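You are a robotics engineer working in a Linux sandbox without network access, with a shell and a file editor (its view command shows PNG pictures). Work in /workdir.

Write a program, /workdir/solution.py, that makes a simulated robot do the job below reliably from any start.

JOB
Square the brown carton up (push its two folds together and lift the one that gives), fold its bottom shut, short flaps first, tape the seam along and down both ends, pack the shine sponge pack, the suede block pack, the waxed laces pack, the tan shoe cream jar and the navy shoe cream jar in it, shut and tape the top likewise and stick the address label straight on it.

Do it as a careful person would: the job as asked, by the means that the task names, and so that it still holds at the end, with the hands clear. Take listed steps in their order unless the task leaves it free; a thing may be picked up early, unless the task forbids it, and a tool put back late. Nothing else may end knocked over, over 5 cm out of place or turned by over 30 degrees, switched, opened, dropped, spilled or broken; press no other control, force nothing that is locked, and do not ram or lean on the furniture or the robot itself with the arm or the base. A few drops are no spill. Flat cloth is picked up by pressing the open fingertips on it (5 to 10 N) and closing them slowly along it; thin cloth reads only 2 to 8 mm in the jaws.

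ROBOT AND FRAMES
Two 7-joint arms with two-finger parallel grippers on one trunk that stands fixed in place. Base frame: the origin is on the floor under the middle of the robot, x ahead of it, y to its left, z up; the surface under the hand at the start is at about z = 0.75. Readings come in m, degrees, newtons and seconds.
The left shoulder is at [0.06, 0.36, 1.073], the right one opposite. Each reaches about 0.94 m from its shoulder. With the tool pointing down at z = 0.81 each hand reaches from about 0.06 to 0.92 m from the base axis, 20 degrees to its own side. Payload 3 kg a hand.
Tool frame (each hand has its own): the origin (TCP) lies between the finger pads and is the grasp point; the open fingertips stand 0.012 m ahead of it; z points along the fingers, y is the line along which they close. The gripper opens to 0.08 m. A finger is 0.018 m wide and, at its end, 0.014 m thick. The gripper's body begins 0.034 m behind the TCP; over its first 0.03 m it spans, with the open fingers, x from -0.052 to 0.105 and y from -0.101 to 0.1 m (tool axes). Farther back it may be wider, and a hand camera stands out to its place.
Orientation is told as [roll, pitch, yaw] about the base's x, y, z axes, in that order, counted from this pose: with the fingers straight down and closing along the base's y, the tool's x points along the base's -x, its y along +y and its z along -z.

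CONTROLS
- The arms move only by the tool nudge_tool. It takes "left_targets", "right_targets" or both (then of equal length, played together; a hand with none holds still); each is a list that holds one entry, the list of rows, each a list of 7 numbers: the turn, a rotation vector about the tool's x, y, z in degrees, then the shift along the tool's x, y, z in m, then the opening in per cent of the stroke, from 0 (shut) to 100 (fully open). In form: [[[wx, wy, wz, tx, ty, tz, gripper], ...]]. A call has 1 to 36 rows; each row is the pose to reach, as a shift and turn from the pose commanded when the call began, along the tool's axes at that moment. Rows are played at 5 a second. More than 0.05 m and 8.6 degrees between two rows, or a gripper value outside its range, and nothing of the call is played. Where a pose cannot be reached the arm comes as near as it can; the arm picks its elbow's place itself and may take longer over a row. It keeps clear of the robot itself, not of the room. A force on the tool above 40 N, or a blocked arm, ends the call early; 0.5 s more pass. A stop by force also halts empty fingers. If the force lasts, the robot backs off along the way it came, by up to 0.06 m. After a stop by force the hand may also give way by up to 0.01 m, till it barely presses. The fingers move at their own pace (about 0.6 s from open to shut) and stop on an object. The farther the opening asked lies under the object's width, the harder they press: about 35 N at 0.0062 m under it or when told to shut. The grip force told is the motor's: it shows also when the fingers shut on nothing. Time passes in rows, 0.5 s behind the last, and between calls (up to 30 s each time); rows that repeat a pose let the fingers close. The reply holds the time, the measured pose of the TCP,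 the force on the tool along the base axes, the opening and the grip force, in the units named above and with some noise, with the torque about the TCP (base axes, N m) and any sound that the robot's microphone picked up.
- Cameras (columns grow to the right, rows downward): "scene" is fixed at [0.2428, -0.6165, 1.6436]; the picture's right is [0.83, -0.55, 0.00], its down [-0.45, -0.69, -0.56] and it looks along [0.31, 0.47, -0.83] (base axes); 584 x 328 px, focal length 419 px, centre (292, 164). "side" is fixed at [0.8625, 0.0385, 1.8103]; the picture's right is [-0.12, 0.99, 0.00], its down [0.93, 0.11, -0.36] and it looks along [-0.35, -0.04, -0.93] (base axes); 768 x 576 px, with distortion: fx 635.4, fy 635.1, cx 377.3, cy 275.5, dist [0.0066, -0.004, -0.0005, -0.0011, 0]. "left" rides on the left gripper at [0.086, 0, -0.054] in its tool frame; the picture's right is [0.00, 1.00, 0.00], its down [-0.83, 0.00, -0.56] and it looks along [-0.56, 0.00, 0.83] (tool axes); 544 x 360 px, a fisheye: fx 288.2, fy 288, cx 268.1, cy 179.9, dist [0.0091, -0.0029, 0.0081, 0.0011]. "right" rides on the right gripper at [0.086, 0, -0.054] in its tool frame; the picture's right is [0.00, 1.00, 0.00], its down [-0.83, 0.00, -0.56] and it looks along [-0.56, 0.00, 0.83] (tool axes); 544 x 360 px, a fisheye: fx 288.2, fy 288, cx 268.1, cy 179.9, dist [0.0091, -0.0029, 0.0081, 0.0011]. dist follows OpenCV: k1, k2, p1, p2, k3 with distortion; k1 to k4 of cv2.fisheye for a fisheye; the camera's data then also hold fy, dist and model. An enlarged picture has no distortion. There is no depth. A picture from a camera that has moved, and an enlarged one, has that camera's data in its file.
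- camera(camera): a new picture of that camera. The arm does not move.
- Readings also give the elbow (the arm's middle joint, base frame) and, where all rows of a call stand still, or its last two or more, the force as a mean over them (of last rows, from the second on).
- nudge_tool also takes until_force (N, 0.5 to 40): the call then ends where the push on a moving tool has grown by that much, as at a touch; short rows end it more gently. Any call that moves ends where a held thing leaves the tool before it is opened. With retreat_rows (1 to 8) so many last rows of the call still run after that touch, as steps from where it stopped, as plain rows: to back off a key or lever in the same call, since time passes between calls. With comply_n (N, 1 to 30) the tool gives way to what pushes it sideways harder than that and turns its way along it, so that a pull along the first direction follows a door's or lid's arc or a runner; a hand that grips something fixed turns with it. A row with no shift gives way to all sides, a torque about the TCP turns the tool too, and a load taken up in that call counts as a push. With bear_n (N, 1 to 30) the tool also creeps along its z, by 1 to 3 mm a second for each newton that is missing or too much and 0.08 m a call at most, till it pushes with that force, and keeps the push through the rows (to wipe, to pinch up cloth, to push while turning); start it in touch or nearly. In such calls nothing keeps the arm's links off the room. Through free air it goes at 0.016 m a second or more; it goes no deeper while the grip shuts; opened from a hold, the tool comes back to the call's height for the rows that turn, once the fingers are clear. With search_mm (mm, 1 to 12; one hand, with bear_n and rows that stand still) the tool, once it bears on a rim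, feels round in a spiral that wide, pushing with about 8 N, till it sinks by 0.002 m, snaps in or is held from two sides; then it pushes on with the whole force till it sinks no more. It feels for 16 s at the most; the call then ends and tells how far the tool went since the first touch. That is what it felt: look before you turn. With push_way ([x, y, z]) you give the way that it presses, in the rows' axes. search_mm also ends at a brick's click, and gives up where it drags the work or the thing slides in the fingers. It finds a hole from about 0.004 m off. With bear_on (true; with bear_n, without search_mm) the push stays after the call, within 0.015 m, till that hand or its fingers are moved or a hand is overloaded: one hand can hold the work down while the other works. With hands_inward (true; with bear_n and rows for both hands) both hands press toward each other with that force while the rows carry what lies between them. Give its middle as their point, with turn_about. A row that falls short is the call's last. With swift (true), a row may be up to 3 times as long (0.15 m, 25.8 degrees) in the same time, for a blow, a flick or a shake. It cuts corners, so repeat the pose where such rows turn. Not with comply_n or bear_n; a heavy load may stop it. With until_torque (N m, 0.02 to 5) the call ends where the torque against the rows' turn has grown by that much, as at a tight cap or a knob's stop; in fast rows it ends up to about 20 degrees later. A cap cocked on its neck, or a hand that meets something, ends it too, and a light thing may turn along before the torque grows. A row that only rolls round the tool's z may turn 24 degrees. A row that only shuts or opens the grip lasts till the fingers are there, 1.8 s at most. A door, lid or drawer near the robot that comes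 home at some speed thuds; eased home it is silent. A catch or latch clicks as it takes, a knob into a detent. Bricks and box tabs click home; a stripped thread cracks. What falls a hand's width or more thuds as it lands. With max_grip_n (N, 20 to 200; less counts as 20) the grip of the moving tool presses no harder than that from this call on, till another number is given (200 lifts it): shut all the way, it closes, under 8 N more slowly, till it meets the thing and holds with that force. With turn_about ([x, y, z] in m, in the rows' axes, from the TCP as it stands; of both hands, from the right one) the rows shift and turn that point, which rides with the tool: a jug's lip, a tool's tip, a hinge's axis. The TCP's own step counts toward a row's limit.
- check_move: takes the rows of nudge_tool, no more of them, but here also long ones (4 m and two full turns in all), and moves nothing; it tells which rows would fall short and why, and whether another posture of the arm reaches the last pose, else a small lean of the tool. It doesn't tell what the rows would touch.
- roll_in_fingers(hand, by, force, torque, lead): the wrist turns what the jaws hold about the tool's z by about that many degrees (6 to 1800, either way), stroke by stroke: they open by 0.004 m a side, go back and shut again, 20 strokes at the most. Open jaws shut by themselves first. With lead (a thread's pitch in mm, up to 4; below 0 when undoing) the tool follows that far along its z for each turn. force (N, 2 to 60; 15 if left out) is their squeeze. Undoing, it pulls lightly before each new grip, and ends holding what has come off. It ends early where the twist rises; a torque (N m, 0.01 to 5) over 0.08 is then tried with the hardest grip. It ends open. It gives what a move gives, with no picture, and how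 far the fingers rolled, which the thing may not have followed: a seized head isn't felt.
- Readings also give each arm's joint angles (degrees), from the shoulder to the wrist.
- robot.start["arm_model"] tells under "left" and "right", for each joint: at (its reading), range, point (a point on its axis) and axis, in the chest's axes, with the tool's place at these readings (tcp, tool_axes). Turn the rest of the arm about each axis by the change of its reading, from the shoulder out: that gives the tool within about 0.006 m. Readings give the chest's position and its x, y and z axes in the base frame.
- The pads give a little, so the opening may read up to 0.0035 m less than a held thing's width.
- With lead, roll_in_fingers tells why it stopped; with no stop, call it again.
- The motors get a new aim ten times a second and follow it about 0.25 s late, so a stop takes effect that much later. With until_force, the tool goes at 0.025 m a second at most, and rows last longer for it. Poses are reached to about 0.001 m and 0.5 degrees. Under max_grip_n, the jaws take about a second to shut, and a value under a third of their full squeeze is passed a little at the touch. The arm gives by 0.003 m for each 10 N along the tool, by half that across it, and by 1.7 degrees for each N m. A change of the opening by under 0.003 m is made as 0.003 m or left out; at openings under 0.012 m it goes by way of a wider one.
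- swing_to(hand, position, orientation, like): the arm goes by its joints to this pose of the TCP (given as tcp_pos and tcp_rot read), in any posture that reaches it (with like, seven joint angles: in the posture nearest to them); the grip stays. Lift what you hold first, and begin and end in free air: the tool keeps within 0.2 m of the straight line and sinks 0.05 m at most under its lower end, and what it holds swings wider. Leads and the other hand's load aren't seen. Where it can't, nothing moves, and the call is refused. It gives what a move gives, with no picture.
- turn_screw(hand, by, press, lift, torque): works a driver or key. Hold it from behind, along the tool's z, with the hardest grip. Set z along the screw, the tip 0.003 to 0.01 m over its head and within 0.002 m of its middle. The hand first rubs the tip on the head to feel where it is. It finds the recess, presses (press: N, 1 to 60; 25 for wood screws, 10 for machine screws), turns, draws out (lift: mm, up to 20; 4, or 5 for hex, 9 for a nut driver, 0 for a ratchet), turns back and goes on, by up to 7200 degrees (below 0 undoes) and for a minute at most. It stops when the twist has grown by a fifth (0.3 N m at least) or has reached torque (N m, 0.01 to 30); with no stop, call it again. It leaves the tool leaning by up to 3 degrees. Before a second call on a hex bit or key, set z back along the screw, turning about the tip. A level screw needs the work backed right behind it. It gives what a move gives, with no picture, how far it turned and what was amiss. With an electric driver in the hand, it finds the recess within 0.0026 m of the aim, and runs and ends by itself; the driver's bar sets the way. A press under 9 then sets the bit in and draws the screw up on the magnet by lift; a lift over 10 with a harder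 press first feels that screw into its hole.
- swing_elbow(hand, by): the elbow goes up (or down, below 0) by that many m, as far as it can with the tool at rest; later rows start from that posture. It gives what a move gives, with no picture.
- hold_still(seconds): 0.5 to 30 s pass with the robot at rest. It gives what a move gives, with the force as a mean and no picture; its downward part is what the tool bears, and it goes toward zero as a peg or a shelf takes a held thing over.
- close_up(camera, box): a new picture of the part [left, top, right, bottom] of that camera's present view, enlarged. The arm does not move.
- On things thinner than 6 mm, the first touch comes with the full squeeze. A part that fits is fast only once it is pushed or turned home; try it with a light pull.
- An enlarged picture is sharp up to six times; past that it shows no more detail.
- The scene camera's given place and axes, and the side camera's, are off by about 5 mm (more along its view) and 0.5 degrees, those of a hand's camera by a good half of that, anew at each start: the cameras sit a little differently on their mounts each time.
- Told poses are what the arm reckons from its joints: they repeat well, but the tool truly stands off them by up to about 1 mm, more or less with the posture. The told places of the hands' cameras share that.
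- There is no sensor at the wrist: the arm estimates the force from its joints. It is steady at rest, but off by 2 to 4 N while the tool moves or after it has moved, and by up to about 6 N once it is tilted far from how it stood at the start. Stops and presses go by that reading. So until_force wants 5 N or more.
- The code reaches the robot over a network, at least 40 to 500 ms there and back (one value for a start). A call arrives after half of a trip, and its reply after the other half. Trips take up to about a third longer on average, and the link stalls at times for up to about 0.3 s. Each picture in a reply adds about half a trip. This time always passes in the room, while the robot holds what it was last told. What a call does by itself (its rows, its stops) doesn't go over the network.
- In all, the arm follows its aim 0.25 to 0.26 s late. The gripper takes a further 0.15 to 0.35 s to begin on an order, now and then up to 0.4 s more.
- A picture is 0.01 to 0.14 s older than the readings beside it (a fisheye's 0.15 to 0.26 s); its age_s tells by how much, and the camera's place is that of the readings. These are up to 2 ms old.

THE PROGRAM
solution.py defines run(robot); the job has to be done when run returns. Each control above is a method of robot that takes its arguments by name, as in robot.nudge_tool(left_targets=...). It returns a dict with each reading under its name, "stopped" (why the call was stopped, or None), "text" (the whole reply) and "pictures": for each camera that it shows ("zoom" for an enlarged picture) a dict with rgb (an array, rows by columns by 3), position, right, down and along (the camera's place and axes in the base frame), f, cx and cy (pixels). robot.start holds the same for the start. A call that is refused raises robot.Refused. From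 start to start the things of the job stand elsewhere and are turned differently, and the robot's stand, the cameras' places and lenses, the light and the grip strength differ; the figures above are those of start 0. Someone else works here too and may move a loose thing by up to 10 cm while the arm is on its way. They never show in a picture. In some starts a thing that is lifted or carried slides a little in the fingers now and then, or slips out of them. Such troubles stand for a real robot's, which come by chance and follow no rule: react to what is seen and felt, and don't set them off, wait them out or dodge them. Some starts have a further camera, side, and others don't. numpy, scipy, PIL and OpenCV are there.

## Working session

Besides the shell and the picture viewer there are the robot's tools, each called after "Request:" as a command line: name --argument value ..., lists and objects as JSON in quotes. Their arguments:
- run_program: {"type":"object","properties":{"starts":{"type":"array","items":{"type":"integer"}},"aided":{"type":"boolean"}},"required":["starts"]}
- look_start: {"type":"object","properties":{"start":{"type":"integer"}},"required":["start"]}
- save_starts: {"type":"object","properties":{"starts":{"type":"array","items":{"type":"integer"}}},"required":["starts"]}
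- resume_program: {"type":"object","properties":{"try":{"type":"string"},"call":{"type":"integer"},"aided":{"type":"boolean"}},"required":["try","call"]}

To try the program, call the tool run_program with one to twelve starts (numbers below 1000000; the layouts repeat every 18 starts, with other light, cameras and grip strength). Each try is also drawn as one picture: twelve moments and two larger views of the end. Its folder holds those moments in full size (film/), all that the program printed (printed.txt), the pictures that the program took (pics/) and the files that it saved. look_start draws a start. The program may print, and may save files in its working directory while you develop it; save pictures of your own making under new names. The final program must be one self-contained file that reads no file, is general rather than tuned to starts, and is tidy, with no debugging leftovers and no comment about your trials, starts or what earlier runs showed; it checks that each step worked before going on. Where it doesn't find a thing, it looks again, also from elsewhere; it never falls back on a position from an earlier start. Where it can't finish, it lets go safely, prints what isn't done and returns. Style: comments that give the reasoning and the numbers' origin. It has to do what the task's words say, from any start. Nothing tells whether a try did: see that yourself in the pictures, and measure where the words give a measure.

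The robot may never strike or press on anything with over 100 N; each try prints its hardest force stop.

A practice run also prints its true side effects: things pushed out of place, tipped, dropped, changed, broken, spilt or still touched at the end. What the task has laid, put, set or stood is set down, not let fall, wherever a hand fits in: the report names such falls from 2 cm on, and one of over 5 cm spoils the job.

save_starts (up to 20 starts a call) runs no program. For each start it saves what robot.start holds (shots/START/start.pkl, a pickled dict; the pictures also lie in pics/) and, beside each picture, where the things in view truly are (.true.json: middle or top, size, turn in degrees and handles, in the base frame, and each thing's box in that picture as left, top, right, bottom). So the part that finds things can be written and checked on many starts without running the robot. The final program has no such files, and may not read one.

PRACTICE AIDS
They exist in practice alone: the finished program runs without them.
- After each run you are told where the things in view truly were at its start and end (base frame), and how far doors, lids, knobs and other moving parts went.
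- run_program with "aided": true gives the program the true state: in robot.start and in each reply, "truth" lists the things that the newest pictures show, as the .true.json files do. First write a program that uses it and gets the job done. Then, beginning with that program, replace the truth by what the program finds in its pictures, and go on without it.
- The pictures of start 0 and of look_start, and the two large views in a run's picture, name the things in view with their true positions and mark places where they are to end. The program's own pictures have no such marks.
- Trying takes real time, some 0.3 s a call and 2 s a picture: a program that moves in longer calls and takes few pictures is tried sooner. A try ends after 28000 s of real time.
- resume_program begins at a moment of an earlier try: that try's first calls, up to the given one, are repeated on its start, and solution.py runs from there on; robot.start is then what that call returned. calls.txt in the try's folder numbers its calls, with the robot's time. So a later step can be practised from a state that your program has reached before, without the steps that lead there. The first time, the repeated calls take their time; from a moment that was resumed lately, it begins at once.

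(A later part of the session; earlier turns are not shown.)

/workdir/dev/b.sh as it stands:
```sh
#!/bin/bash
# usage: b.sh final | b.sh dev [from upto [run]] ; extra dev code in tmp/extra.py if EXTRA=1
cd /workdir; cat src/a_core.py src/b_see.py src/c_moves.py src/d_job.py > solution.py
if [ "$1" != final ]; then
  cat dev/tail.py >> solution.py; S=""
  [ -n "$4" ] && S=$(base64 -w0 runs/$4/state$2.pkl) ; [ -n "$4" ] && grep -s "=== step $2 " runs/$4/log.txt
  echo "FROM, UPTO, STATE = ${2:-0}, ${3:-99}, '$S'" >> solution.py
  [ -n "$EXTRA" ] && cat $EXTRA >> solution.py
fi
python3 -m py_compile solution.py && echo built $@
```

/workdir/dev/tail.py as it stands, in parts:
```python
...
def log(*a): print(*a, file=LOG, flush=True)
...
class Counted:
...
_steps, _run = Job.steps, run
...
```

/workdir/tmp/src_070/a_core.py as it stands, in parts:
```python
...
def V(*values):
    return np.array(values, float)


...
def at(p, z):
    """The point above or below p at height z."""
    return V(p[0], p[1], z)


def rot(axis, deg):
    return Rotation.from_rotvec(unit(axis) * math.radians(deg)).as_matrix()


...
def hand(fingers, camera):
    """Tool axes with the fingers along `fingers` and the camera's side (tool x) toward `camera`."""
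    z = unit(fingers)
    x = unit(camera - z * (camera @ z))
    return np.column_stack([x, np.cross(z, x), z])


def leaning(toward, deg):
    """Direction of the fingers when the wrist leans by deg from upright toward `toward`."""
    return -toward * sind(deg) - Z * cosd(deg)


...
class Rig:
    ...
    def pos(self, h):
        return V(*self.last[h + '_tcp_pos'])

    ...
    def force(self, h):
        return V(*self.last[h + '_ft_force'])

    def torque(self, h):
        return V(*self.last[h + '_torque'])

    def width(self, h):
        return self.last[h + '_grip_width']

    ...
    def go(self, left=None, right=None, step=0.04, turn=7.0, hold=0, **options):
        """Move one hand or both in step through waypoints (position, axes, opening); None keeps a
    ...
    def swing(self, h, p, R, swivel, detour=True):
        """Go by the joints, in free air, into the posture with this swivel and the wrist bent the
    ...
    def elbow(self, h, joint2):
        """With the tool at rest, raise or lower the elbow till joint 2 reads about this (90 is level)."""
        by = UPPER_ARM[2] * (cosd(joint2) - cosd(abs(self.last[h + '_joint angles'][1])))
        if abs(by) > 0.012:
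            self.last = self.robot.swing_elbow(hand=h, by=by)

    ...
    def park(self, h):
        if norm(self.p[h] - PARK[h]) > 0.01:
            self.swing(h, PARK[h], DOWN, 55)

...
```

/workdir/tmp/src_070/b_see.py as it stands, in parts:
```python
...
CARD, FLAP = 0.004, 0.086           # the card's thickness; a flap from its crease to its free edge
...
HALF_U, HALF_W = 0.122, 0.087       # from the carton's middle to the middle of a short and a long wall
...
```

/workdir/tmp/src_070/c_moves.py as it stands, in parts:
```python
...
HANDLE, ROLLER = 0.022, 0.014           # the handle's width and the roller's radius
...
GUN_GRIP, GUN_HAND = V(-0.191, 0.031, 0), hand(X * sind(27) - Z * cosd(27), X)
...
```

Request:
resume_program --try "070_start155" --call 346 --aided true

```text
start 155: the program ran to its end; ended at 937 s after 93 calls; force stops 0; side effects: none; picture: runs/071_start155/film.png
truly, at the start (base frame, m): brown carton middle [0.683, 0.116, 0.752], turned -84.0 degrees; shine sponge pack middle [0.698, 0.342, 0.777], turned -92.0 degrees; brown carton inside top [0.639, 0.111, 0.838], turned -84.0 degrees; suede block pack middle [0.69, 0.447, 0.772], turned 4.0 degrees; waxed laces pack middle [0.594, 0.297, 0.77], turned 1.0 degrees; tan shoe cream jar middle [0.57, 0.454, 0.779], turned -89.0 degrees; navy shoe cream jar middle [0.572, 0.374, 0.779], turned -89.0 degrees; address label middle [0.671, -0.406, 0.834], turned -91.0 degrees; brown carton back bottom flap middle [0.607, -0.063, 0.762], turned to 0.0 degrees (shut 90.0, open 0.0); brown carton right bottom flap middle [0.614, -0.097, 0.755], turned to -0.0 degrees (shut 90.0, open 0.0); brown carton back wall middle [0.7, -0.053, 0.762], turned to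 178.0 degrees (shut 90.0, open 0.0); brown carton front bottom flap middle [0.59, 0.106, 0.752], turned to 0.0 degrees (shut 90.0, open 0.0); brown carton left bottom flap middle [0.59, 0.142, 0.759], turned to 0.0 degrees (shut 90.0, open 0.0); brown carton left wall middle [0.679, 0.151, 0.759], turned to 2.0 degrees (shut 90.0, open 0.0); brown carton back top flap middle [0.794, -0.044, 0.762], turned to 0.0 degrees (shut 90.0, open 0.0); brown carton front top flap middle [0.776, 0.125, 0.752], turned to 0.0 degrees (shut 90.0, open 0.0)
truly, at the end (base frame, m): brown carton middle [0.659, 0.082, 0.802], turned -40.0 degrees; shine sponge pack middle [0.625, 0.039, 0.771], turned 50.0 degrees; suede block pack middle [0.625, 0.038, 0.802], turned 50.0 degrees; waxed laces pack middle [0.624, 0.038, 0.826], turned -129.0 degrees; tan shoe cream jar middle [0.575, -0.022, 0.773], turned -151.0 degrees; navy shoe cream jar middle [0.575, -0.021, 0.813], turned -155.0 degrees; address label middle [0.671, -0.406, 0.834], turned -91.0 degrees; label feeder middle [0.697, -0.407, 0.796], turned -91.0 degrees; order board middle [0.639, 0.381, 0.754], turned -89.0 degrees; tape gun board middle [0.748, -0.336, 0.754], turned -91.0 degrees; beige rag middle [0.692, -0.619, 0.767], its own corners [[0.703, -0.625, 0.753], [0.775, -0.666, 0.753], [0.625, -0.721, 0.757], [0.62, -0.579, 0.753]], 38% lying open
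truly, parts that move: brown carton back bottom flap turns from 90 (shut) to 0 (open) degrees: 0 at the start, -3.2 to 90.3 on the way, 90 at the end; brown carton right bottom flap turns from 90 (shut) to 0 (open) degrees: -0 at the start, -0.5 to 148.8 on the way, 89.8 at the end; brown carton back wall turns from 90 (shut) to 0 (open) degrees: 178 at the start, 45 to 178 on the way, 91.1 at the end; brown carton front bottom flap turns from 90 (shut) to 0 (open) degrees: 0 at the start, 0 to 90.3 on the way, 90 at the end; brown carton left bottom flap turns from 90 (shut) to 0 (open) degrees: 0 at the start, -0.5 to 151.2 on the way, 89.8 at the end; brown carton left wall turns from 90 (shut) to 0 (open) degrees: 2 at the start, 2 to 135 on the way, 88.9 at the end; brown carton back top flap turns from 90 (shut) to 0 (open) degrees: 0 at the start, -85.9 to 90.3 on the way, 90.1 at the end; brown carton front top flap turns from 90 (shut) to 0 (open) degrees: 0 at the start, 0 to 90.4 on the way, 90.3 at the end
Stopped, as it did not take. Not done: tape its top.
```

```bash
cd /workdir; grep -E "SEE|ROLL|FAULT|heard" runs/071_start155/log.txt | grep -vE "^\[[0-9]+\] nudge run_tape:(1199|1200|1201|1213|1215|1216)" | cut -c1-150 | head -60
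```

```text
[352] SEE find _logged_steps:1890 carton/U (0.606,0.014) 49.7 91.6 50.6 49.3 88.7 90.3 q=0.71  err 3.9,-2.7mm -0.3 2.7 backt=50,frontt=50,leftt=90,rig
[356] SEE find see_gun:1622 tape gun (0.660,-0.239) -1.5 q=0.76  err 2.4,0.3mm -0.5 cpu=0.2
[356] SEE fit see_gun:1623 address label (0.672,-0.408) -1.6 q=0.71  err 0.8,-1.7mm -0.6 cpu=0.1
[359] SEE confirm take_gun:1162 tape gun (0.658,-0.239) -1.1 q=0.63  err -0.1,-0.4mm -0.1 cpu=0.0
[365] SEE slip tape:1260 [-2.0000e-04  2.8865e+00] cpu=0.0
[368] SEE confirm run_tape:1210 carton/U (0.605,0.013) 49.8 91.6 50.6 49.3 88.7 90.3 q=0.65  err 3.3,-3.2mm -0.2 2.7 backt=50,frontt=50,leftt=90,right
      ROLL aim [-146    0  -59] is [-146    0  -59] Tw 0.20 w 0.022 []
      ROLL aim [-138    0  -59] is [-139   -1  -59] Tw 0.30 w 0.022 []
      ROLL aim [-131    0  -58] is [-136    0  -59] Tw -0.29 w 0.022 []
      ROLL aim [-124    0  -57] is [-131    1  -57] Tw -0.35 w 0.0223 []
[377] nudge run_tape:1217 t=830.4  heard: rip | r [0.71,-0.075,0.989] [-13,-60,61] F [3,-4,-4] T [0.3,-0.8,0.3] w 0.0226 q [-47,75,75,107,-117,15,35]
      ROLL aim [-120    0  -57] is [-127    1  -57] Tw -0.42 w 0.0226 ['heard: rip']
      ROLL aim [-120    0  -57] is [-127    1  -57] Tw -0.40 w 0.0226 []
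      ROLL aim [-120    0  -50] is [-126    0  -50] Tw -0.49 w 0.0229 []
      ROLL aim [-119    0  -42] is [-125    0  -43] Tw -0.40 w 0.0229 []
      ROLL aim [-118    0  -35] is [-125    0  -36] Tw -0.30 w 0.0229 []
      ROLL aim [-118    0  -28] is [-125    0  -28] Tw -0.53 w 0.0229 []
      ROLL aim [-117    0  -20] is [-124    0  -20] Tw -0.35 w 0.0232 []
      ROLL aim [-118    0  -13] is [-124    0  -13] Tw -0.30 w 0.0232 []
      ROLL aim [-120    0   -7] is [-124    0   -7] Tw -0.37 w 0.0232 []
      ROLL aim [-122    0    0] is [-125    0    0] Tw -0.23 w 0.0229 []
      ROLL aim [-127    0    5] is [-129    0    5] Tw -0.09 w 0.0226 []
      ROLL aim [-128    0   11] is [-130    0   11] Tw 0.10 w 0.022 []
      ROLL aim [-126    0   17] is [-126    0   16] Tw 0.19 w 0.022 []
      ROLL aim [-121    0   20] is [-121    0   20] Tw 0.26 w 0.022 []
      ROLL aim [-114    0   20] is [-115    0   19] Tw 0.27 w 0.022 []
[392] nudge run_tape:1220 t=846.2  heard: snap, rip | r [0.702,-0.069,1.064] [-10,-60,58] F [1,-2,5] T [0.7,-0.2,0.3] w 0.022 q [-49,68,81,110,-103,16
      ROLL aim [-112    0   14] is [-113    0   18] Tw 0.29 w 0.022 ['heard: snap, rip']
      ROLL aim [-112    0   12] is [-113    0   18] Tw 0.22 w 0.022 []
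[395] nudge run_tape:1222 t=852.6  heard: rip, rip | r [0.637,-0.015,1.063] [-11,-60,59] F [2,-3,12] T [0.4,-0.3,0.3] w 0.022 q [-49,79,90,118,-119,32
[400] nudge run_tape:1230 t=868.1  heard: rip, rip, rip, rip | r [0.433,0.159,1.03] [-60,-42,98] F [1,-1,8] T [0.2,-0.7,0.4] w 0.0229 q [-21,64,90,132
      ROLL aim [131   0  10] is [129   0  12] Tw 0.05 w 0.0229 []
      ROLL aim [135   0  12] is [136   0  10] Tw 0.57 w 0.022 []
      ROLL aim [138   0  11] is [139   0  11] Tw 0.57 w 0.022 []
      ROLL aim [140   0   8] is [140  -1   8] Tw 0.46 w 0.022 []
      ROLL aim [143   0   5] is [142  -1   5] Tw 0.78 w 0.022 []
      ROLL aim [145   0   2] is [144   0   2] Tw 0.55 w 0.022 []
      ROLL aim [145   0  -3] is [146   1  -4] Tw 0.60 w 0.022 []
      ROLL aim [145   0  -9] is [146  -1  -9] Tw 0.66 w 0.022 []
      ROLL aim [145   0 -14] is [145  -1 -14] Tw 0.78 w 0.022 []
      ROLL aim [140   0 -14] is [140   0 -14] Tw 0.74 w 0.022 []
[411] nudge run_tape:1234 t=880.0  heard: rip | r [0.397,0.19,0.978] [-70,-31,104] F [-1,1,-1] T [0.9,0.5,0.4] w 0.022 q [-8,60,80,130,-146,84,58]
      ROLL aim [135   0 -13] is [138   0 -14] Tw 0.95 w 0.022 ['heard: rip']
      ROLL aim [130   0 -13] is [134   0 -14] Tw 1.05 w 0.0226 []
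      ROLL aim [127   0 -13] is [132   0 -15] Tw 1.03 w 0.0232 []
      ROLL aim [127   0 -21] is [131   0 -22] Tw 0.97 w 0.0232 []
[415] nudge run_tape:1235 t=884.3  heard: rip | r [0.404,0.184,0.961] [-70,-31,104] F [-1,1,-2] T [1.0,0.4,0.4] w 0.0232 q [-8,60,78,131,-148,83,59]
      ROLL aim [127   0 -29] is [130   0 -31] Tw 1.00 w 0.0232 ['heard: rip']
      ROLL aim [127   0 -36] is [130   0 -38] Tw 1.10 w 0.0232 []
      ROLL aim [127   0 -44] is [130   0 -46] Tw 0.88 w 0.0232 []
      ROLL aim [127   0 -52] is [130   0 -53] Tw 0.99 w 0.0232 []
[419] nudge run_tape:1235 t=888.5  heard: snap, rip | r [0.404,0.184,0.934] [-70,-31,104] F [0,0,-1] T [1.1,0.6,0.5] w 0.0232 q [-6,62,75,130,-150,83,
      ROLL aim [127   0 -56] is [130   0 -58] Tw 1.17 w 0.0232 ['heard: snap, rip']
[420] nudge run_tape:1236 t=891.0  heard: snap | r [0.41,0.179,1.059] [-59,-41,98] F [2,-1,-1] T [0.6,0.1,0.2] w 0.0229 q [-18,64,93,131,-137,76,56]
[433] SEE find tape_seam:1643 carton/U (0.607,0.015) 49.7 92.0 79.9 90.6 91.8 92.3 q=0.66  err 5.0,-1.8mm -0.3 3.1 backt=90,frontt=90,leftt=90,rightt=
[435] SEE tape tape_seam:1643 False cpu=0.2
[435] FAULT tape_seam:1643 it did not take 
```

```bash
cd /workdir; cat > tmp/x_wall.py <<'E'
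def run_tape(rig, eyes, box, slip):
    end = HALF_U + CARD / 2
    roller = partial(gun_pose, box, slip)
    hold, R = at(box.c + box.u * 0.07, box.top), hand(leaning(box.u, 25), box.u)
    rig.swing('left', hold + Z * 0.18 + box.u * 0.03, R, 45)
    rig.go(left=(hold + Z * 0.09, R, 100), hold=1)
    rig.go(left=(hold + Z * 0.022,), step=0.008)
    rig.go(left=(hold + Z * 0.008,), step=0.002, hold=2)
    def where():
        axes = rig.axes('right') @ GUN_HAND.T @ rot(Y, slip[1]); c = rig.pos('right') - axes @ (GUN_GRIP - X * slip[0]) - at(box.c, box.top); return (V(c @ box.u, c @ box.w, c[2]) * 1e3).round().astype(int)
    def say(tag):
        log('   ROLL', tag, where(), 'Tw %.2f Fu %.1f' % (rig.torque('right') @ box.w, rig.force('right') @ box.u), 'w', rig.width('right'), 'g', rig.last['right_grip_force'], 'q', [round(q) for q in rig.last['right_joint angles']], [l for l in rig.last['text'].split('\n') if 'heard' in l])
    for lean, up in TESTS:
        rig.elbow('right', 88)
        rig.go(right=roller(-end - ROLLER - 0.015, up, lean), step=0.02, hold=3); say(f'--- lean {lean} up {up}')
        for over in (0, 3, 6, 9, 12, 16, 20, 24):
            rig.go(right=roller(-end - ROLLER + over / 1e3, up, lean), step=0.004, hold=3); say(f'over {over}')
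        for k in (1, 2, 3):
            rig.go(right=roller(-end - ROLLER + 0.02, up + 0.008 * k, lean), step=0.004); say('up')
        rig.go(right=roller(-end - ROLLER - 0.05, up + 0.024, lean), step=0.01); say('away')
    rig.go(right=roller(-end - ROLLER - 0.05, 0.06, 5), step=0.02)
    rig.go(left=(hold + Z * 0.1,)); rig.park('left')
    raise SystemExit
TESTS = [(5, -0.048), (15, -0.048), (25, -0.048), (-25, -0.048)]
def _r(robot):
    try: _run(Counted(robot))
    except SystemExit: pass
run = _r
E
EXTRA=tmp/x_wall.py dev/b.sh dev 9 9 070_start155
```

```text
built dev 9 9 070_start155
```

Request:
resume_program --try "070_start155" --call 346 --aided true

```text
start 155: the program ran to its end; ended at 916 s after 82 calls; force stops 0; side effects: gun is still touched; picture: runs/072_start155/film.png
truly, at the start (base frame, m): brown carton middle [0.683, 0.116, 0.752], turned -84.0 degrees; shine sponge pack middle [0.698, 0.342, 0.777], turned -92.0 degrees; brown carton inside top [0.639, 0.111, 0.838], turned -84.0 degrees; suede block pack middle [0.69, 0.447, 0.772], turned 4.0 degrees; waxed laces pack middle [0.594, 0.297, 0.77], turned 1.0 degrees; tan shoe cream jar middle [0.57, 0.454, 0.779], turned -89.0 degrees; navy shoe cream jar middle [0.572, 0.374, 0.779], turned -89.0 degrees; address label middle [0.671, -0.406, 0.834], turned -91.0 degrees; brown carton back bottom flap middle [0.607, -0.063, 0.762], turned to 0.0 degrees (shut 90.0, open 0.0); brown carton right bottom flap middle [0.614, -0.097, 0.755], turned to -0.0 degrees (shut 90.0, open 0.0); brown carton back wall middle [0.7, -0.053, 0.762], turned to 178.0 degrees (shut 90.0, open 0.0); brown carton front bottom flap middle [0.59, 0.106, 0.752], turned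 to 0.0 degrees (shut 90.0, open 0.0); brown carton left bottom flap middle [0.59, 0.142, 0.759], turned to 0.0 degrees (shut 90.0, open 0.0); brown carton left wall middle [0.679, 0.151, 0.759], turned to 2.0 degrees (shut 90.0, open 0.0); brown carton back top flap middle [0.794, -0.044, 0.762], turned to 0.0 degrees (shut 90.0, open 0.0); brown carton front top flap middle [0.776, 0.125, 0.752], turned to 0.0 degrees (shut 90.0, open 0.0)
truly, at the end (base frame, m): brown carton middle [0.658, 0.082, 0.802], turned -40.0 degrees; shine sponge pack middle [0.624, 0.038, 0.772], turned 50.0 degrees; suede block pack middle [0.624, 0.037, 0.803], turned 50.0 degrees; waxed laces pack middle [0.623, 0.038, 0.826], turned -129.0 degrees; navy shoe cream jar middle [0.574, -0.022, 0.813], turned -155.0 degrees; address label middle [0.671, -0.406, 0.834], turned -91.0 degrees; red tape gun middle [0.779, -0.13, 1.045], turned -59.0 degrees; brown carton right top flap middle [0.664, -0.037, 0.848], turned to 90.9 degrees (shut 90.0, open 0.0); brown carton back top flap middle [0.572, -0.027, 0.879], turned to 53.4 degrees (shut 90.0, open 0.0); brown carton front top flap middle [0.636, 0.055, 0.879], turned to 53.4 degrees (shut 90.0, open 0.0); brown carton right wall middle [0.697, -0.064, 0.802], turned to 88.9 degrees (shut 90.0, open 0.0); brown carton right bottom flap middle [0.664, -0.037, 0.755], turned to 89.8 degrees (shut 90.0, open 0.0); brown carton back wall middle [0.549, -0.054, 0.802], turned to 91.1 degrees (shut 90.0, open 0.0); brown carton left top flap middle [0.544, 0.065, 0.849], turned to 89.8 degrees (shut 90.0, open 0.0); order board middle [0.639, 0.381, 0.754], turned -89.0 degrees; carton leaflet middle [1.055, -0.166, 0.883], turned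 -92.0 degrees
truly, parts that move: brown carton back bottom flap turns from 90 (shut) to 0 (open) degrees: 0 at the start, 0 to 90.1 on the way, 90 at the end; brown carton right bottom flap turns from 90 (shut) to 0 (open) degrees: -0 at the start, -0 to 89.8 on the way, 89.8 at the end; brown carton back wall turns from 90 (shut) to 0 (open) degrees: 178 at the start, 91.1 to 178 on the way, 91.1 at the end; brown carton front bottom flap turns from 90 (shut) to 0 (open) degrees: 0 at the start, 0 to 0 on the way, 0 at the end; brown carton left bottom flap turns from 90 (shut) to 0 (open) degrees: 0 at the start, 0 to 0 on the way, 0 at the end; brown carton left wall turns from 90 (shut) to 0 (open) degrees: 2 at the start, 2 to 88.9 on the way, 88.9 at the end; brown carton back top flap turns from 90 (shut) to 0 (open) degrees: 0 at the start, 0 to 90.3 on the way, 53.4 at the end; brown carton front top flap turns from 90 (shut) to 0 (open) degrees: 0 at the start, 0 to 90.3 on the way, 53.4 at the end
```

```bash
cd /workdir; grep -E "ROLL|FAULT" $(ls -d runs/* | sort -V | tail -1)/log.txt | cut -c1-150 | head -70
```

```text
   ROLL --- lean 5 up -0.048 [-153   -1  -48] Tw 0.27 Fu -1.1 w 0.022 g 21.1 q [-47, 74, 74, 104, -104, 12, 24] []
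   ROLL over 0 [-138    0  -48] Tw 0.23 Fu -1.8 w 0.022 g 21.4 q [-47, 74, 74, 105, -108, 13, 28] []
   ROLL over 3 [-136    0  -48] Tw 0.03 Fu -3.1 w 0.022 g 20.7 q [-46, 73, 75, 106, -109, 13, 29] []
   ROLL over 6 [-136    0  -48] Tw -0.04 Fu -4.5 w 0.022 g 21.1 q [-47, 73, 75, 106, -111, 13, 30] []
   ROLL over 9 [-134    0  -48] Tw -0.45 Fu -4.5 w 0.022 g 21.0 q [-46, 73, 75, 106, -112, 14, 31] []
   ROLL over 12 [-132    0  -48] Tw -0.50 Fu -5.2 w 0.0223 g 20.9 q [-47, 73, 75, 106, -113, 14, 32] []
   ROLL over 16 [-128    0  -48] Tw -0.43 Fu -5.5 w 0.0226 g 20.8 q [-47, 73, 76, 107, -114, 14, 33] []
   ROLL over 20 [-124    0  -48] Tw -0.56 Fu -5.4 w 0.0229 g 20.9 q [-47, 73, 76, 107, -115, 14, 34] ['heard: rip']
   ROLL over 24 [-120    0  -48] Tw -0.48 Fu -5.4 w 0.0235 g 20.3 q [-47, 74, 76, 107, -116, 15, 35] []
   ROLL up [-121    0  -41] Tw -0.03 Fu -4.0 w 0.0235 g 21.4 q [-47, 73, 76, 107, -113, 14, 33] []
   ROLL up [-121    0  -33] Tw -0.16 Fu -3.6 w 0.0235 g 20.8 q [-47, 72, 76, 108, -111, 14, 33] []
   ROLL up [-121   -1  -25] Tw -0.21 Fu -4.9 w 0.0232 g 20.4 q [-48, 72, 77, 108, -110, 15, 31] []
   ROLL away [-188    0  -24] Tw 0.13 Fu -0.5 w 0.022 g 21.3 q [-48, 74, 76, 102, -91, 13, 10] []
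   ROLL --- lean 15 up -0.048 [-152   -1  -48] Tw 0.45 Fu -3.3 w 0.022 g 21.2 q [-49, 81, 81, 109, -125, 24, 30] []
   ROLL over 0 [-138   -1  -48] Tw 0.41 Fu -1.9 w 0.022 g 21.1 q [-49, 81, 82, 111, -127, 26, 32] []
   ROLL over 3 [-136   -1  -48] Tw 0.23 Fu -1.7 w 0.022 g 21.3 q [-49, 81, 82, 111, -128, 26, 33] []
   ROLL over 6 [-135   -1  -47] Tw -0.19 Fu -3.2 w 0.022 g 21.1 q [-49, 81, 82, 112, -129, 26, 34] []
   ROLL over 9 [-134   -1  -47] Tw -0.30 Fu -5.4 w 0.022 g 20.9 q [-49, 81, 82, 112, -130, 27, 34] []
   ROLL over 12 [-133   -2  -48] Tw -0.38 Fu -6.6 w 0.0223 g 21.1 q [-49, 81, 82, 112, -130, 28, 35] []
   ROLL over 16 [-129   -1  -47] Tw -0.56 Fu -6.9 w 0.0226 g 21.1 q [-49, 81, 82, 113, -131, 28, 36] []
   ROLL over 20 [-126   -1  -47] Tw -0.33 Fu -8.1 w 0.0232 g 20.9 q [-49, 81, 83, 113, -132, 28, 36] []
   ROLL over 24 [-122   -1  -48] Tw -0.41 Fu -8.2 w 0.0238 g 20.8 q [-49, 81, 83, 114, -132, 29, 37] []
   ROLL up [-122   -1  -40] Tw -0.10 Fu -5.0 w 0.0235 g 21.1 q [-49, 80, 83, 113, -130, 28, 36] []
   ROLL up [-121   -1  -32] Tw -0.19 Fu -4.3 w 0.0232 g 21.2 q [-49, 80, 84, 113, -128, 28, 35] []
   ROLL up [-122    0  -24] Tw -0.21 Fu -3.9 w 0.0232 g 20.6 q [-49, 79, 84, 114, -127, 28, 34] []
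   ROLL away [-187   -1  -25] Tw 0.37 Fu -1.4 w 0.022 g 21.4 q [-49, 79, 82, 106, -116, 22, 22] []
   ROLL --- lean 25 up -0.048 [-152    0  -49] Tw 0.47 Fu -0.8 w 0.022 g 20.4 q [-49, 83, 83, 114, -140, 32, 34] ['heard: snap']
   ROLL over 0 [-143    0  -47] Tw -0.29 Fu -3.8 w 0.022 g 21.4 q [-49, 83, 84, 116, -142, 35, 36] []
   ROLL over 3 [-142    0  -47] Tw -0.29 Fu -5.5 w 0.022 g 21.0 q [-49, 83, 84, 116, -142, 35, 36] []
   ROLL over 6 [-140    0  -47] Tw -0.49 Fu -7.4 w 0.0223 g 21.0 q [-49, 83, 84, 117, -143, 36, 37] []
   ROLL over 9 [-138    0  -46] Tw -0.47 Fu -7.3 w 0.0226 g 21.1 q [-48, 83, 84, 117, -143, 36, 37] []
   ROLL over 12 [-135    0  -46] Tw -0.47 Fu -7.6 w 0.0229 g 21.4 q [-48, 83, 84, 118, -144, 36, 37] []
   ROLL over 16 [-132    0  -46] Tw -0.38 Fu -7.6 w 0.0235 g 21.5 q [-48, 83, 84, 118, -144, 37, 38] []
   ROLL over 20 [-128    1  -46] Tw -0.47 Fu -7.7 w 0.0238 g 21.0 q [-48, 83, 84, 118, -144, 37, 38] []
   ROLL over 24 [-124    1  -46] Tw -0.57 Fu -8.6 w 0.0244 g 21.0 q [-48, 83, 84, 119, -144, 38, 39] []
   ROLL up [-124    1  -39] Tw -0.12 Fu -5.1 w 0.0241 g 20.9 q [-48, 82, 85, 118, -142, 37, 38] []
   ROLL up [-124    0  -32] Tw -0.15 Fu -4.7 w 0.0235 g 20.6 q [-48, 81, 85, 118, -141, 37, 37] []
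   ROLL up [-123    0  -23] Tw -0.27 Fu -4.6 w 0.0232 g 21.0 q [-48, 81, 86, 119, -140, 37, 37] []
   ROLL away [-188    0  -24] Tw 0.43 Fu -0.1 w 0.022 g 21.1 q [-50, 81, 84, 111, -133, 29, 28] []
   ROLL --- lean -25 up -0.048 [-154    1  -48] Tw 0.04 Fu -0.7 w 0.022 g 21.0 q [-47, 91, 82, 93, -53, 24, -15] []
   ROLL over 0 [-140    1  -49] Tw -0.45 Fu -2.5 w 0.022 g 21.2 q [-47, 85, 78, 97, -45, 19, -18] []
   ROLL over 3 [-139    1  -50] Tw -0.55 Fu -4.2 w 0.022 g 20.7 q [-47, 84, 77, 98, -46, 18, -18] []
   ROLL over 6 [-137    1  -50] Tw -0.46 Fu -5.6 w 0.0223 g 20.9 q [-47, 84, 77, 98, -46, 18, -18] []
   ROLL over 9 [-134    1  -50] Tw -0.42 Fu -5.5 w 0.0226 g 21.2 q [-47, 84, 77, 98, -46, 17, -17] []
   ROLL over 12 [-132    0  -50] Tw -0.49 Fu -5.7 w 0.0229 g 21.2 q [-47, 84, 76, 99, -46, 17, -17] []
   ROLL over 16 [-128    0  -50] Tw -0.48 Fu -5.9 w 0.0232 g 21.4 q [-47, 83, 76, 100, -46, 16, -16] []
   ROLL over 20 [-123    0  -49] Tw -0.76 Fu -5.8 w 0.0238 g 20.6 q [-47, 83, 76, 100, -46, 16, -16] ['heard: rip']
   ROLL over 24 [-120    0  -50] Tw -0.66 Fu -5.9 w 0.0244 g 20.9 q [-47, 82, 76, 101, -46, 15, -16] []
   ROLL up [-120    0  -41] Tw -0.48 Fu -1.8 w 0.0244 g 21.0 q [-47, 82, 77, 100, -46, 17, -16] []
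   ROLL up [-120   -1  -33] Tw -0.53 Fu -2.0 w 0.0244 g 20.9 q [-48, 82, 77, 101, -45, 17, -15] []
   ROLL up [-120    0  -25] Tw -0.33 Fu -2.9 w 0.0244 g 21.0 q [-48, 81, 78, 101, -45, 17, -15] []
   ROLL away [-187   -1  -24] Tw -0.08 Fu -1.1 w 0.022 g 21.0 q [-45, 86, 81, 88, -40, 27, -24] []
```

```bash
cd /workdir; python3 - <<'E'
s=open('tmp/x_wall.py').read()
a=s.index("        for over in (0, 3"); b=s.index("    rig.go(right=roller(-end - ROLLER - 0.05, 0.06")
s=s[:a]+'''        for over in (0, 4, 8, 11, 14, 17, 20, 24):
            rig.go(right=roller(-end - ROLLER + over / 1e3, up, lean), step=0.004, hold=6); say(f'over {over}')
            if 'rip' in rig.last['text'].split('heard')[-1][:20] and 'heard' in rig.last['text']: break
        for k in (1, 2):
            rig.go(right=roller(-end - ROLLER + 0.02, up + 0.016 * k, lean), step=0.004); say('up')
        rig.go(right=[roller(-end - ROLLER - 0.03, up + 0.04, lean), roller(-end - ROLLER - 0.06, 0.06, lean)], step=0.02); say('away')
'''+s[b:]
s=s.replace("TESTS = [(5, -0.048), (15, -0.048), (25, -0.048), (-25, -0.048)]","TESTS = [(15, -0.048), (10, -0.048), (20, -0.048), (5, -0.04), (15, -0.04), (-10, -0.048)]")
open('tmp/x_wall.py','w').write(s)
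E
EXTRA=tmp/x_wall.py dev/b.sh dev 9 9 070_start155
```

```text
built dev 9 9 070_start155
```

Request:
resume_program --try "070_start155" --call 346 --aided false

```text
start 155: the program ran to its end; ended at 984 s after 103 calls; force stops 0; side effects: gun is still touched; picture: runs/073_start155/film.png
truly, at the start (base frame, m): brown carton middle [0.683, 0.116, 0.752], turned -84.0 degrees; shine sponge pack middle [0.698, 0.342, 0.777], turned -92.0 degrees; brown carton inside top [0.639, 0.111, 0.838], turned -84.0 degrees; suede block pack middle [0.69, 0.447, 0.772], turned 4.0 degrees; waxed laces pack middle [0.594, 0.297, 0.77], turned 1.0 degrees; tan shoe cream jar middle [0.57, 0.454, 0.779], turned -89.0 degrees; navy shoe cream jar middle [0.572, 0.374, 0.779], turned -89.0 degrees; address label middle [0.671, -0.406, 0.834], turned -91.0 degrees; brown carton back bottom flap middle [0.607, -0.063, 0.762], turned to 0.0 degrees (shut 90.0, open 0.0); brown carton right bottom flap middle [0.614, -0.097, 0.755], turned to -0.0 degrees (shut 90.0, open 0.0); brown carton back wall middle [0.7, -0.053, 0.762], turned to 178.0 degrees (shut 90.0, open 0.0); brown carton front bottom flap middle [0.59, 0.106, 0.752], turned to 0.0 degrees (shut 90.0, open 0.0); brown carton left bottom flap middle [0.59, 0.142, 0.759], turned to 0.0 degrees (shut 90.0, open 0.0); brown carton left wall middle [0.679, 0.151, 0.759], turned to 2.0 degrees (shut 90.0, open 0.0); brown carton back top flap middle [0.794, -0.044, 0.762], turned to 0.0 degrees (shut 90.0, open 0.0); brown carton front top flap middle [0.776, 0.125, 0.752], turned to 0.0 degrees (shut 90.0, open 0.0)
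truly, at the end (base frame, m): brown carton middle [0.658, 0.082, 0.802], turned -40.0 degrees; shine sponge pack middle [0.623, 0.039, 0.772], turned 50.0 degrees; suede block pack middle [0.623, 0.038, 0.803], turned 50.0 degrees; waxed laces pack middle [0.623, 0.038, 0.827], turned -129.0 degrees; navy shoe cream jar middle [0.574, -0.022, 0.814], turned -155.0 degrees; address label middle [0.671, -0.406, 0.834], turned -91.0 degrees; red tape gun middle [0.778, -0.132, 1.042], turned -64.0 degrees; brown carton right top flap middle [0.664, -0.037, 0.848], turned to 90.9 degrees (shut 90.0, open 0.0); brown carton back top flap middle [0.572, -0.027, 0.879], turned to 53.4 degrees (shut 90.0, open 0.0); brown carton front top flap middle [0.636, 0.055, 0.879], turned to 53.4 degrees (shut 90.0, open 0.0); brown carton right wall middle [0.697, -0.064, 0.802], turned to 88.9 degrees (shut 90.0, open 0.0); brown carton right bottom flap middle [0.664, -0.037, 0.755], turned to 89.8 degrees (shut 90.0, open 0.0); brown carton back wall middle [0.549, -0.053, 0.802], turned to 91.1 degrees (shut 90.0, open 0.0); brown carton left top flap middle [0.544, 0.065, 0.849], turned to 89.8 degrees (shut 90.0, open 0.0); order board middle [0.639, 0.381, 0.754], turned -89.0 degrees; carton leaflet middle [1.055, -0.166, 0.883], turned -92.0 degrees
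truly, parts that move: brown carton back bottom flap turns from 90 (shut) to 0 (open) degrees: 0 at the start, 0 to 90.1 on the way, 90.1 at the end; brown carton right bottom flap turns from 90 (shut) to 0 (open) degrees: -0 at the start, -0 to 89.8 on the way, 89.8 at the end; brown carton back wall turns from 90 (shut) to 0 (open) degrees: 178 at the start, 91.1 to 178 on the way, 91.1 at the end; brown carton front bottom flap turns from 90 (shut) to 0 (open) degrees: 0 at the start, 0 to 0 on the way, 0 at the end; brown carton left bottom flap turns from 90 (shut) to 0 (open) degrees: 0 at the start, 0 to 0 on the way, 0 at the end; brown carton left wall turns from 90 (shut) to 0 (open) degrees: 2 at the start, 2 to 88.9 on the way, 88.9 at the end; brown carton back top flap turns from 90 (shut) to 0 (open) degrees: 0 at the start, 0 to 90.3 on the way, 53.4 at the end; brown carton front top flap turns from 90 (shut) to 0 (open) degrees: 0 at the start, 0 to 90.3 on the way, 53.4 at the end
```

```bash
cd /workdir; grep -E "ROLL|FAULT" $(ls -d runs/* | sort -V | tail -1)/log.txt | sed -E 's/ g [0-9.]+ q \[[^]]*\]//' | cut -c1-150 | head -80
```

```text
   ROLL --- lean 15 up -0.048 [-153    0  -48] Tw 0.34 Fu -2.2 w 0.022 []
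   ROLL over 0 [-138    0  -48] Tw 0.41 Fu -2.8 w 0.022 []
   ROLL over 4 [-136    0  -48] Tw 0.09 Fu -4.3 w 0.022 []
   ROLL over 8 [-135   -1  -48] Tw -0.27 Fu -6.3 w 0.022 []
   ROLL over 11 [-134   -1  -47] Tw -0.39 Fu -7.1 w 0.022 []
   ROLL over 14 [-131    0  -47] Tw -0.51 Fu -7.5 w 0.0226 []
   ROLL over 17 [-129    0  -47] Tw -0.40 Fu -7.5 w 0.0229 []
   ROLL over 20 [-126    0  -47] Tw -0.51 Fu -7.7 w 0.0232 []
   ROLL over 24 [-122    0  -47] Tw -0.54 Fu -7.5 w 0.0238 []
   ROLL up [-122    0  -31] Tw -0.21 Fu -3.9 w 0.0232 []
   ROLL up [-122    0  -16] Tw -0.19 Fu -4.0 w 0.0232 []
   ROLL away [-198    0   60] Tw 0.34 Fu -2.6 w 0.022 []
   ROLL --- lean 10 up -0.048 [-152    0  -48] Tw 0.23 Fu -2.2 w 0.022 []
   ROLL over 0 [-137    1  -48] Tw 0.19 Fu -1.8 w 0.022 []
   ROLL over 4 [-136    1  -48] Tw -0.09 Fu -3.0 w 0.022 []
   ROLL over 8 [-135    0  -47] Tw -0.17 Fu -5.5 w 0.022 []
   ROLL over 11 [-133    1  -48] Tw -0.18 Fu -5.2 w 0.022 []
   ROLL over 14 [-129    1  -48] Tw -0.41 Fu -4.3 w 0.0223 []
   ROLL over 17 [-127    1  -48] Tw -0.50 Fu -4.3 w 0.0226 []
   ROLL over 20 [-123    1  -47] Tw -0.49 Fu -4.8 w 0.0229 ['heard: rip']
   ROLL up [-123    0  -32] Tw -0.56 Fu -3.6 w 0.0232 ['heard: snap, rip']
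   ROLL up [-123    1  -16] Tw -0.36 Fu -3.6 w 0.0232 []
   ROLL away [-198    0   60] Tw 0.26 Fu -2.7 w 0.022 ['heard: snap']
   ROLL --- lean 20 up -0.048 [-152   -1  -48] Tw 0.36 Fu -1.6 w 0.022 []
   ROLL over 0 [-139    0  -48] Tw 0.29 Fu -4.3 w 0.022 []
   ROLL over 4 [-139   -1  -47] Tw -0.33 Fu -6.6 w 0.022 []
   ROLL over 8 [-137   -1  -46] Tw -0.36 Fu -7.2 w 0.0223 []
   ROLL over 11 [-134    0  -46] Tw -0.50 Fu -7.0 w 0.0226 []
   ROLL over 14 [-131    0  -47] Tw -0.55 Fu -6.9 w 0.0229 []
   ROLL over 17 [-128    0  -46] Tw -0.46 Fu -7.9 w 0.0232 []
   ROLL over 20 [-126    0  -46] Tw -0.44 Fu -7.3 w 0.0238 []
   ROLL over 24 [-121    0  -46] Tw -0.52 Fu -7.7 w 0.0244 []
   ROLL up [-121   -1  -31] Tw -0.09 Fu -6.0 w 0.0235 []
   ROLL up [-121    0  -15] Tw -0.17 Fu -4.7 w 0.0232 []
   ROLL away [-197    0   60] Tw 0.35 Fu -0.6 w 0.022 []
   ROLL --- lean 5 up -0.04 [-153    0  -40] Tw 0.14 Fu -1.6 w 0.022 []
   ROLL over 0 [-138    0  -40] Tw 0.40 Fu -2.1 w 0.022 []
   ROLL over 4 [-136    1  -40] Tw -0.09 Fu -2.9 w 0.022 []
   ROLL over 8 [-134    0  -40] Tw -0.46 Fu -4.3 w 0.022 []
   ROLL over 11 [-132    0  -40] Tw -0.17 Fu -4.5 w 0.0223 []
   ROLL over 14 [-129    1  -40] Tw -0.43 Fu -4.9 w 0.0226 []
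   ROLL over 17 [-126    0  -40] Tw -0.51 Fu -5.3 w 0.0229 []
   ROLL over 20 [-123    1  -40] Tw -0.47 Fu -5.3 w 0.0229 []
   ROLL over 24 [-119    1  -40] Tw -0.54 Fu -5.1 w 0.0235 []
   ROLL up [-119    0  -24] Tw -0.15 Fu -2.7 w 0.0235 []
   ROLL up [-120    0   -8] Tw -0.20 Fu -2.1 w 0.0235 []
   ROLL away [-197    0   60] Tw 0.21 Fu -1.1 w 0.022 []
   ROLL --- lean 15 up -0.04 [-152    0  -40] Tw 0.42 Fu -1.4 w 0.022 []
   ROLL over 0 [-138    0  -40] Tw 0.47 Fu -1.7 w 0.022 []
   ROLL over 4 [-134    0  -40] Tw 0.05 Fu -1.4 w 0.022 []
   ROLL over 8 [-133    0  -39] Tw -0.22 Fu -3.7 w 0.022 []
   ROLL over 11 [-133    0  -39] Tw -0.25 Fu -4.6 w 0.022 []
   ROLL over 14 [-131    0  -39] Tw -0.47 Fu -5.4 w 0.0223 []
   ROLL over 17 [-128    0  -39] Tw -0.50 Fu -5.7 w 0.0226 []
   ROLL over 20 [-125   -1  -39] Tw -0.43 Fu -5.9 w 0.0229 []
   ROLL over 24 [-121    0  -39] Tw -0.45 Fu -7.2 w 0.0235 []
   ROLL up [-121    1  -24] Tw -0.22 Fu -3.4 w 0.0232 []
   ROLL up [-121    0   -8] Tw -0.18 Fu -3.4 w 0.0229 []
   ROLL away [-197    0   60] Tw 0.37 Fu -0.8 w 0.022 []
   ROLL --- lean -10 up -0.048 [-154    1  -48] Tw 0.14 Fu -0.7 w 0.022 []
   ROLL over 0 [-139    0  -48] Tw -0.16 Fu -2.0 w 0.022 []
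   ROLL over 4 [-137    0  -48] Tw -0.54 Fu -3.3 w 0.022 []
   ROLL over 8 [-133   -1  -49] Tw -0.57 Fu -4.5 w 0.0223 []
   ROLL over 11 [-130    0  -49] Tw -0.61 Fu -4.2 w 0.0226 []
   ROLL over 14 [-127    0  -49] Tw -0.66 Fu -5.0 w 0.0229 []
   ROLL over 17 [-125    0  -49] Tw -0.51 Fu -4.9 w 0.0232 []
   ROLL over 20 [-123    0  -49] Tw -0.61 Fu -5.1 w 0.0235 []
   ROLL over 24 [-119    0  -49] Tw -0.69 Fu -5.4 w 0.0238 []
   ROLL up [-119    0  -33] Tw -0.39 Fu -3.7 w 0.0238 []
   ROLL up [-119    0  -16] Tw -0.23 Fu -4.0 w 0.0238 []
   ROLL away [-198    0   61] Tw 0.07 Fu -2.0 w 0.022 []
```

```bash
cd /workdir; python3 - <<'E'
s=open('tmp/x_wall.py').read()
a=s.index("    for lean, up in TESTS"); b=s.index("    rig.go(right=roller(-end - ROLLER - 0.05, 0.06")
s=s[:a]+'''    for lean, way, step in TESTS:
        rig.elbow('right', 88)
        rig.go(right=roller(-end - ROLLER + way[0][0] / 1e3, way[0][1] / 1e3, lean), step=0.02, hold=3); say(f'--- lean {lean} {way} {step}')
        rig.go(right=[roller(-end - ROLLER + o / 1e3, u / 1e3, lean) for o, u in way[1:]], step=step, hold=2); say('pressed')
        rig.go(right=roller(-end - ROLLER + 0.018, -0.01, lean), step=0.004); say('up')
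        rig.go(right=[roller(-end - ROLLER - 0.03, -0.01, lean), roller(-end - ROLLER - 0.06, 0.06, lean)], step=0.02); say('away')
'''+s[b:]
a=s.index("TESTS = ["); b=s.index("def _r")
s=s[:a]+'''TESTS = [(5, [(-20, -39), (20, -39)], 0.02), (5, [(-20, -39), (20, -39)], 0.01), (0, [(-20, -39), (20, -39)], 0.02), (0, [(-20, -39), (20, -39)], 0.01),
  (0, [(-20, -39), (12, -39)], 0.016), (-10, [(-20, -39), (20, -39)], 0.01),
  (0, [(-10, -22), (16, -22), (20, -40)], 0.004), (-10, [(-10, -22), (16, -22), (20, -40)], 0.004), (-25, [(-10, -22), (14, -22), (18, -40)], 0.004), (-25, [(-10, -22), (6, -22), (8, -40)], 0.004)]
'''+s[b:]
open('tmp/x_wall.py','w').write(s)
E
EXTRA=tmp/x_wall.py dev/b.sh dev 9 9 070_start155
```

```text
built dev 9 9 070_start155
```

Request:
resume_program --try "070_start155" --call 346 --aided false

```text
start 155: the program ran to its end; ended at 931 s after 76 calls; force stops 0; side effects: gun is still touched; picture: runs/074_start155/film.png
truly, at the start (base frame, m): brown carton middle [0.683, 0.116, 0.752], turned -84.0 degrees; shine sponge pack middle [0.698, 0.342, 0.777], turned -92.0 degrees; brown carton inside top [0.639, 0.111, 0.838], turned -84.0 degrees; suede block pack middle [0.69, 0.447, 0.772], turned 4.0 degrees; waxed laces pack middle [0.594, 0.297, 0.77], turned 1.0 degrees; tan shoe cream jar middle [0.57, 0.454, 0.779], turned -89.0 degrees; navy shoe cream jar middle [0.572, 0.374, 0.779], turned -89.0 degrees; address label middle [0.671, -0.406, 0.834], turned -91.0 degrees; brown carton back bottom flap middle [0.607, -0.063, 0.762], turned to 0.0 degrees (shut 90.0, open 0.0); brown carton right bottom flap middle [0.614, -0.097, 0.755], turned to -0.0 degrees (shut 90.0, open 0.0); brown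 carton back wall middle [0.7, -0.053, 0.762], turned to 178.0 degrees (shut 90.0, open 0.0); brown carton front bottom flap middle [0.59, 0.106, 0.752], turned to 0.0 degrees (shut 90.0, open 0.0); brown carton left bottom flap middle [0.59, 0.142, 0.759], turned to 0.0 degrees (shut 90.0, open 0.0); brown carton left wall middle [0.679, 0.151, 0.759], turned to 2.0 degrees (shut 90.0, open 0.0); brown carton back top flap middle [0.794, -0.044, 0.762], turned to 0.0 degrees (shut 90.0, open 0.0); brown carton front top flap middle [0.776, 0.125, 0.752], turned to 0.0 degrees (shut 90.0, open 0.0)
truly, at the end (base frame, m): brown carton middle [0.658, 0.082, 0.802], turned -40.0 degrees; shine sponge pack middle [0.624, 0.038, 0.772], turned 50.0 degrees; suede block pack middle [0.624, 0.037, 0.803], turned 50.0 degrees; waxed laces pack middle [0.623, 0.038, 0.826], turned -129.0 degrees; navy shoe cream jar middle [0.574, -0.022, 0.813], turned -155.0 degrees; address label middle [0.671, -0.406, 0.834], turned -91.0 degrees; red tape gun middle [0.775, -0.135, 1.038], turned -77.0 degrees; brown carton right top flap middle [0.664, -0.037, 0.848], turned to 90.9 degrees (shut 90.0, open 0.0); brown carton back top flap middle [0.572, -0.027, 0.879], turned to 53.4 degrees (shut 90.0, open 0.0); brown carton front top flap middle [0.636, 0.055, 0.879], turned to 53.4 degrees (shut 90.0, open 0.0); brown carton right wall middle [0.698, -0.064, 0.802], turned to 88.9 degrees (shut 90.0, open 0.0); brown carton right bottom flap middle [0.664, -0.037, 0.755], turned to 89.8 degrees (shut 90.0, open 0.0); brown carton back wall middle [0.55, -0.054, 0.802], turned to 91.1 degrees (shut 90.0, open 0.0); brown carton left top flap middle [0.544, 0.065, 0.849], turned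 to 89.8 degrees (shut 90.0, open 0.0); order board middle [0.639, 0.381, 0.754], turned -89.0 degrees; carton leaflet middle [1.055, -0.166, 0.883], turned -92.0 degrees
truly, parts that move: brown carton back bottom flap turns from 90 (shut) to 0 (open) degrees: 0 at the start, 0 to 90 on the way, 90 at the end; brown carton right bottom flap turns from 90 (shut) to 0 (open) degrees: -0 at the start, -0 to 89.8 on the way, 89.8 at the end; brown carton back wall turns from 90 (shut) to 0 (open) degrees: 178 at the start, 91.1 to 178 on the way, 91.1 at the end; brown carton front bottom flap turns from 90 (shut) to 0 (open) degrees: 0 at the start, 0 to 0 on the way, 0 at the end; brown carton left bottom flap turns from 90 (shut) to 0 (open) degrees: 0 at the start, 0 to 0 on the way, 0 at the end; brown carton left wall turns from 90 (shut) to 0 (open) degrees: 2 at the start, 2 to 88.9 on the way, 88.9 at the end; brown carton back top flap turns from 90 (shut) to 0 (open) degrees: 0 at the start, 0 to 90.3 on the way, 53.4 at the end; brown carton front top flap turns from 90 (shut) to 0 (open) degrees: 0 at the start, 0 to 90.3 on the way, 53.4 at the end
```

```bash
cd /workdir; grep -E "ROLL|FAULT" $(ls -d runs/* | sort -V | tail -1)/log.txt | sed -E 's/ g [0-9.]+ q \[[^]]*\]//' | cut -c1-150 | head -80
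```

```text
   ROLL --- lean 5 [(-20, -39), (20, -39)] 0.02 [-157    0  -39] Tw 0.26 Fu -2.0 w 0.022 []
   ROLL pressed [-124    0  -39] Tw -0.46 Fu -6.3 w 0.0232 ['heard: rip']
   ROLL up [-124    0  -10] Tw -0.31 Fu -4.3 w 0.0232 []
   ROLL away [-197    0   60] Tw 0.21 Fu -1.4 w 0.022 ['heard: snap']
   ROLL --- lean 5 [(-20, -39), (20, -39)] 0.01 [-158   -2  -39] Tw 0.29 Fu -1.0 w 0.022 []
   ROLL pressed [-124   -1  -39] Tw -0.38 Fu -5.0 w 0.0232 ['heard: rip']
   ROLL up [-124   -1  -10] Tw -0.39 Fu -4.1 w 0.0232 []
   ROLL away [-197    0   60] Tw 0.25 Fu -1.1 w 0.022 ['heard: snap']
   ROLL --- lean 0 [(-20, -39), (20, -39)] 0.02 [-159   -1  -39] Tw 0.21 Fu -1.7 w 0.022 []
   ROLL pressed [-123   -1  -40] Tw -0.40 Fu -5.3 w 0.0232 []
   ROLL up [-123    0  -10] Tw -0.12 Fu -4.4 w 0.0232 []
   ROLL away [-197   -1   60] Tw 0.15 Fu -1.0 w 0.022 []
   ROLL --- lean 0 [(-20, -39), (20, -39)] 0.01 [-157   -1  -39] Tw 0.05 Fu 0.8 w 0.022 []
   ROLL pressed [-124   -1  -40] Tw -0.34 Fu -4.8 w 0.0232 []
   ROLL up [-124   -1  -11] Tw -0.28 Fu -5.1 w 0.0232 []
   ROLL away [-197   -1   60] Tw 0.24 Fu -0.1 w 0.022 []
   ROLL --- lean 0 [(-20, -39), (12, -39)] 0.016 [-157   -1  -39] Tw 0.19 Fu -1.5 w 0.022 []
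   ROLL pressed [-132   -1  -39] Tw -0.41 Fu -5.3 w 0.0223 []
   ROLL up [-126   -1  -11] Tw -0.47 Fu -4.8 w 0.0229 []
   ROLL away [-198   -1   60] Tw 0.20 Fu 0.6 w 0.022 []
   ROLL --- lean -10 [(-20, -39), (20, -39)] 0.01 [-158   -1  -39] Tw 0.23 Fu -1.7 w 0.022 []
   ROLL pressed [-124   -1  -41] Tw -0.64 Fu -5.1 w 0.0232 []
   ROLL up [-124   -1  -11] Tw -0.32 Fu -5.2 w 0.0232 []
   ROLL away [-198   -1   60] Tw 0.03 Fu -2.1 w 0.022 []
   ROLL --- lean 0 [(-10, -22), (16, -22), (20, -40)] 0.004 [-148   -1  -22] Tw 0.27 Fu -1.1 w 0.022 []
   ROLL pressed [-125   -1  -40] Tw -0.46 Fu -3.8 w 0.0229 []
   ROLL up [-125   -1  -11] Tw -0.23 Fu -4.8 w 0.0229 []
   ROLL away [-198    0   60] Tw 0.11 Fu -0.0 w 0.022 []
   ROLL --- lean -10 [(-10, -22), (16, -22), (20, -40)] 0.004 [-147   -1  -22] Tw 0.28 Fu -2.7 w 0.022 []
   ROLL pressed [-123   -1  -41] Tw -0.55 Fu -5.6 w 0.0235 []
   ROLL up [-124   -1  -11] Tw -0.44 Fu -4.1 w 0.0235 []
   ROLL away [-197    0   60] Tw 0.10 Fu -2.0 w 0.022 []
   ROLL --- lean -25 [(-10, -22), (14, -22), (18, -40)] 0.004 [-149   -1  -22] Tw -0.11 Fu 0.1 w 0.022 []
   ROLL pressed [-125   -1  -43] Tw -0.59 Fu -4.5 w 0.0238 []
   ROLL up [-125   -2  -12] Tw -0.56 Fu -4.5 w 0.0241 []
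   ROLL away [-198   -1   60] Tw 0.02 Fu -1.3 w 0.022 []
   ROLL --- lean -25 [(-10, -22), (6, -22), (8, -40)] 0.004 [-149   -1  -22] Tw 0.19 Fu -0.3 w 0.022 []
   ROLL pressed [-135   -1  -42] Tw -0.62 Fu -4.4 w 0.0229 []
   ROLL up [-125   -1  -12] Tw -0.63 Fu -3.9 w 0.0241 []
   ROLL away [-198   -1   60] Tw -0.07 Fu -0.4 w 0.022 []
```

```bash
cd /workdir; python3 - <<'E'
s=open('tmp/x_wall.py').read()
a=s.index("TESTS = ["); b=s.index("def _r")
s=s[:a]+'''TESTS = [(0, [(-45, -39), (18, -39)], 0.032), (0, [(-75, -39), (18, -39)], 0.048), (-10, [(-75, -39), (18, -39)], 0.048), (-10, [(-45, -39), (18, -39)], 0.032), (-20, [(-75, -39), (18, -39)], 0.048),
   (8, [(-45, -39), (14, -39)], 0.03), (11, [(-45, -39), (14, -39)], 0.03), (14, [(-45, -39), (14, -39)], 0.03), (17, [(-45, -39), (14, -39)], 0.03), (11, [(-15, -39), (14, -39)], 0.004), (8, [(-15, -39), (18, -39)], 0.004), (14, [(-15, -39), (12, -39)], 0.004)]
'''+s[b:]
open('tmp/x_wall.py','w').write(s)
E
EXTRA=tmp/x_wall.py dev/b.sh dev 9 9 070_start155
```

```text
built dev 9 9 070_start155
```

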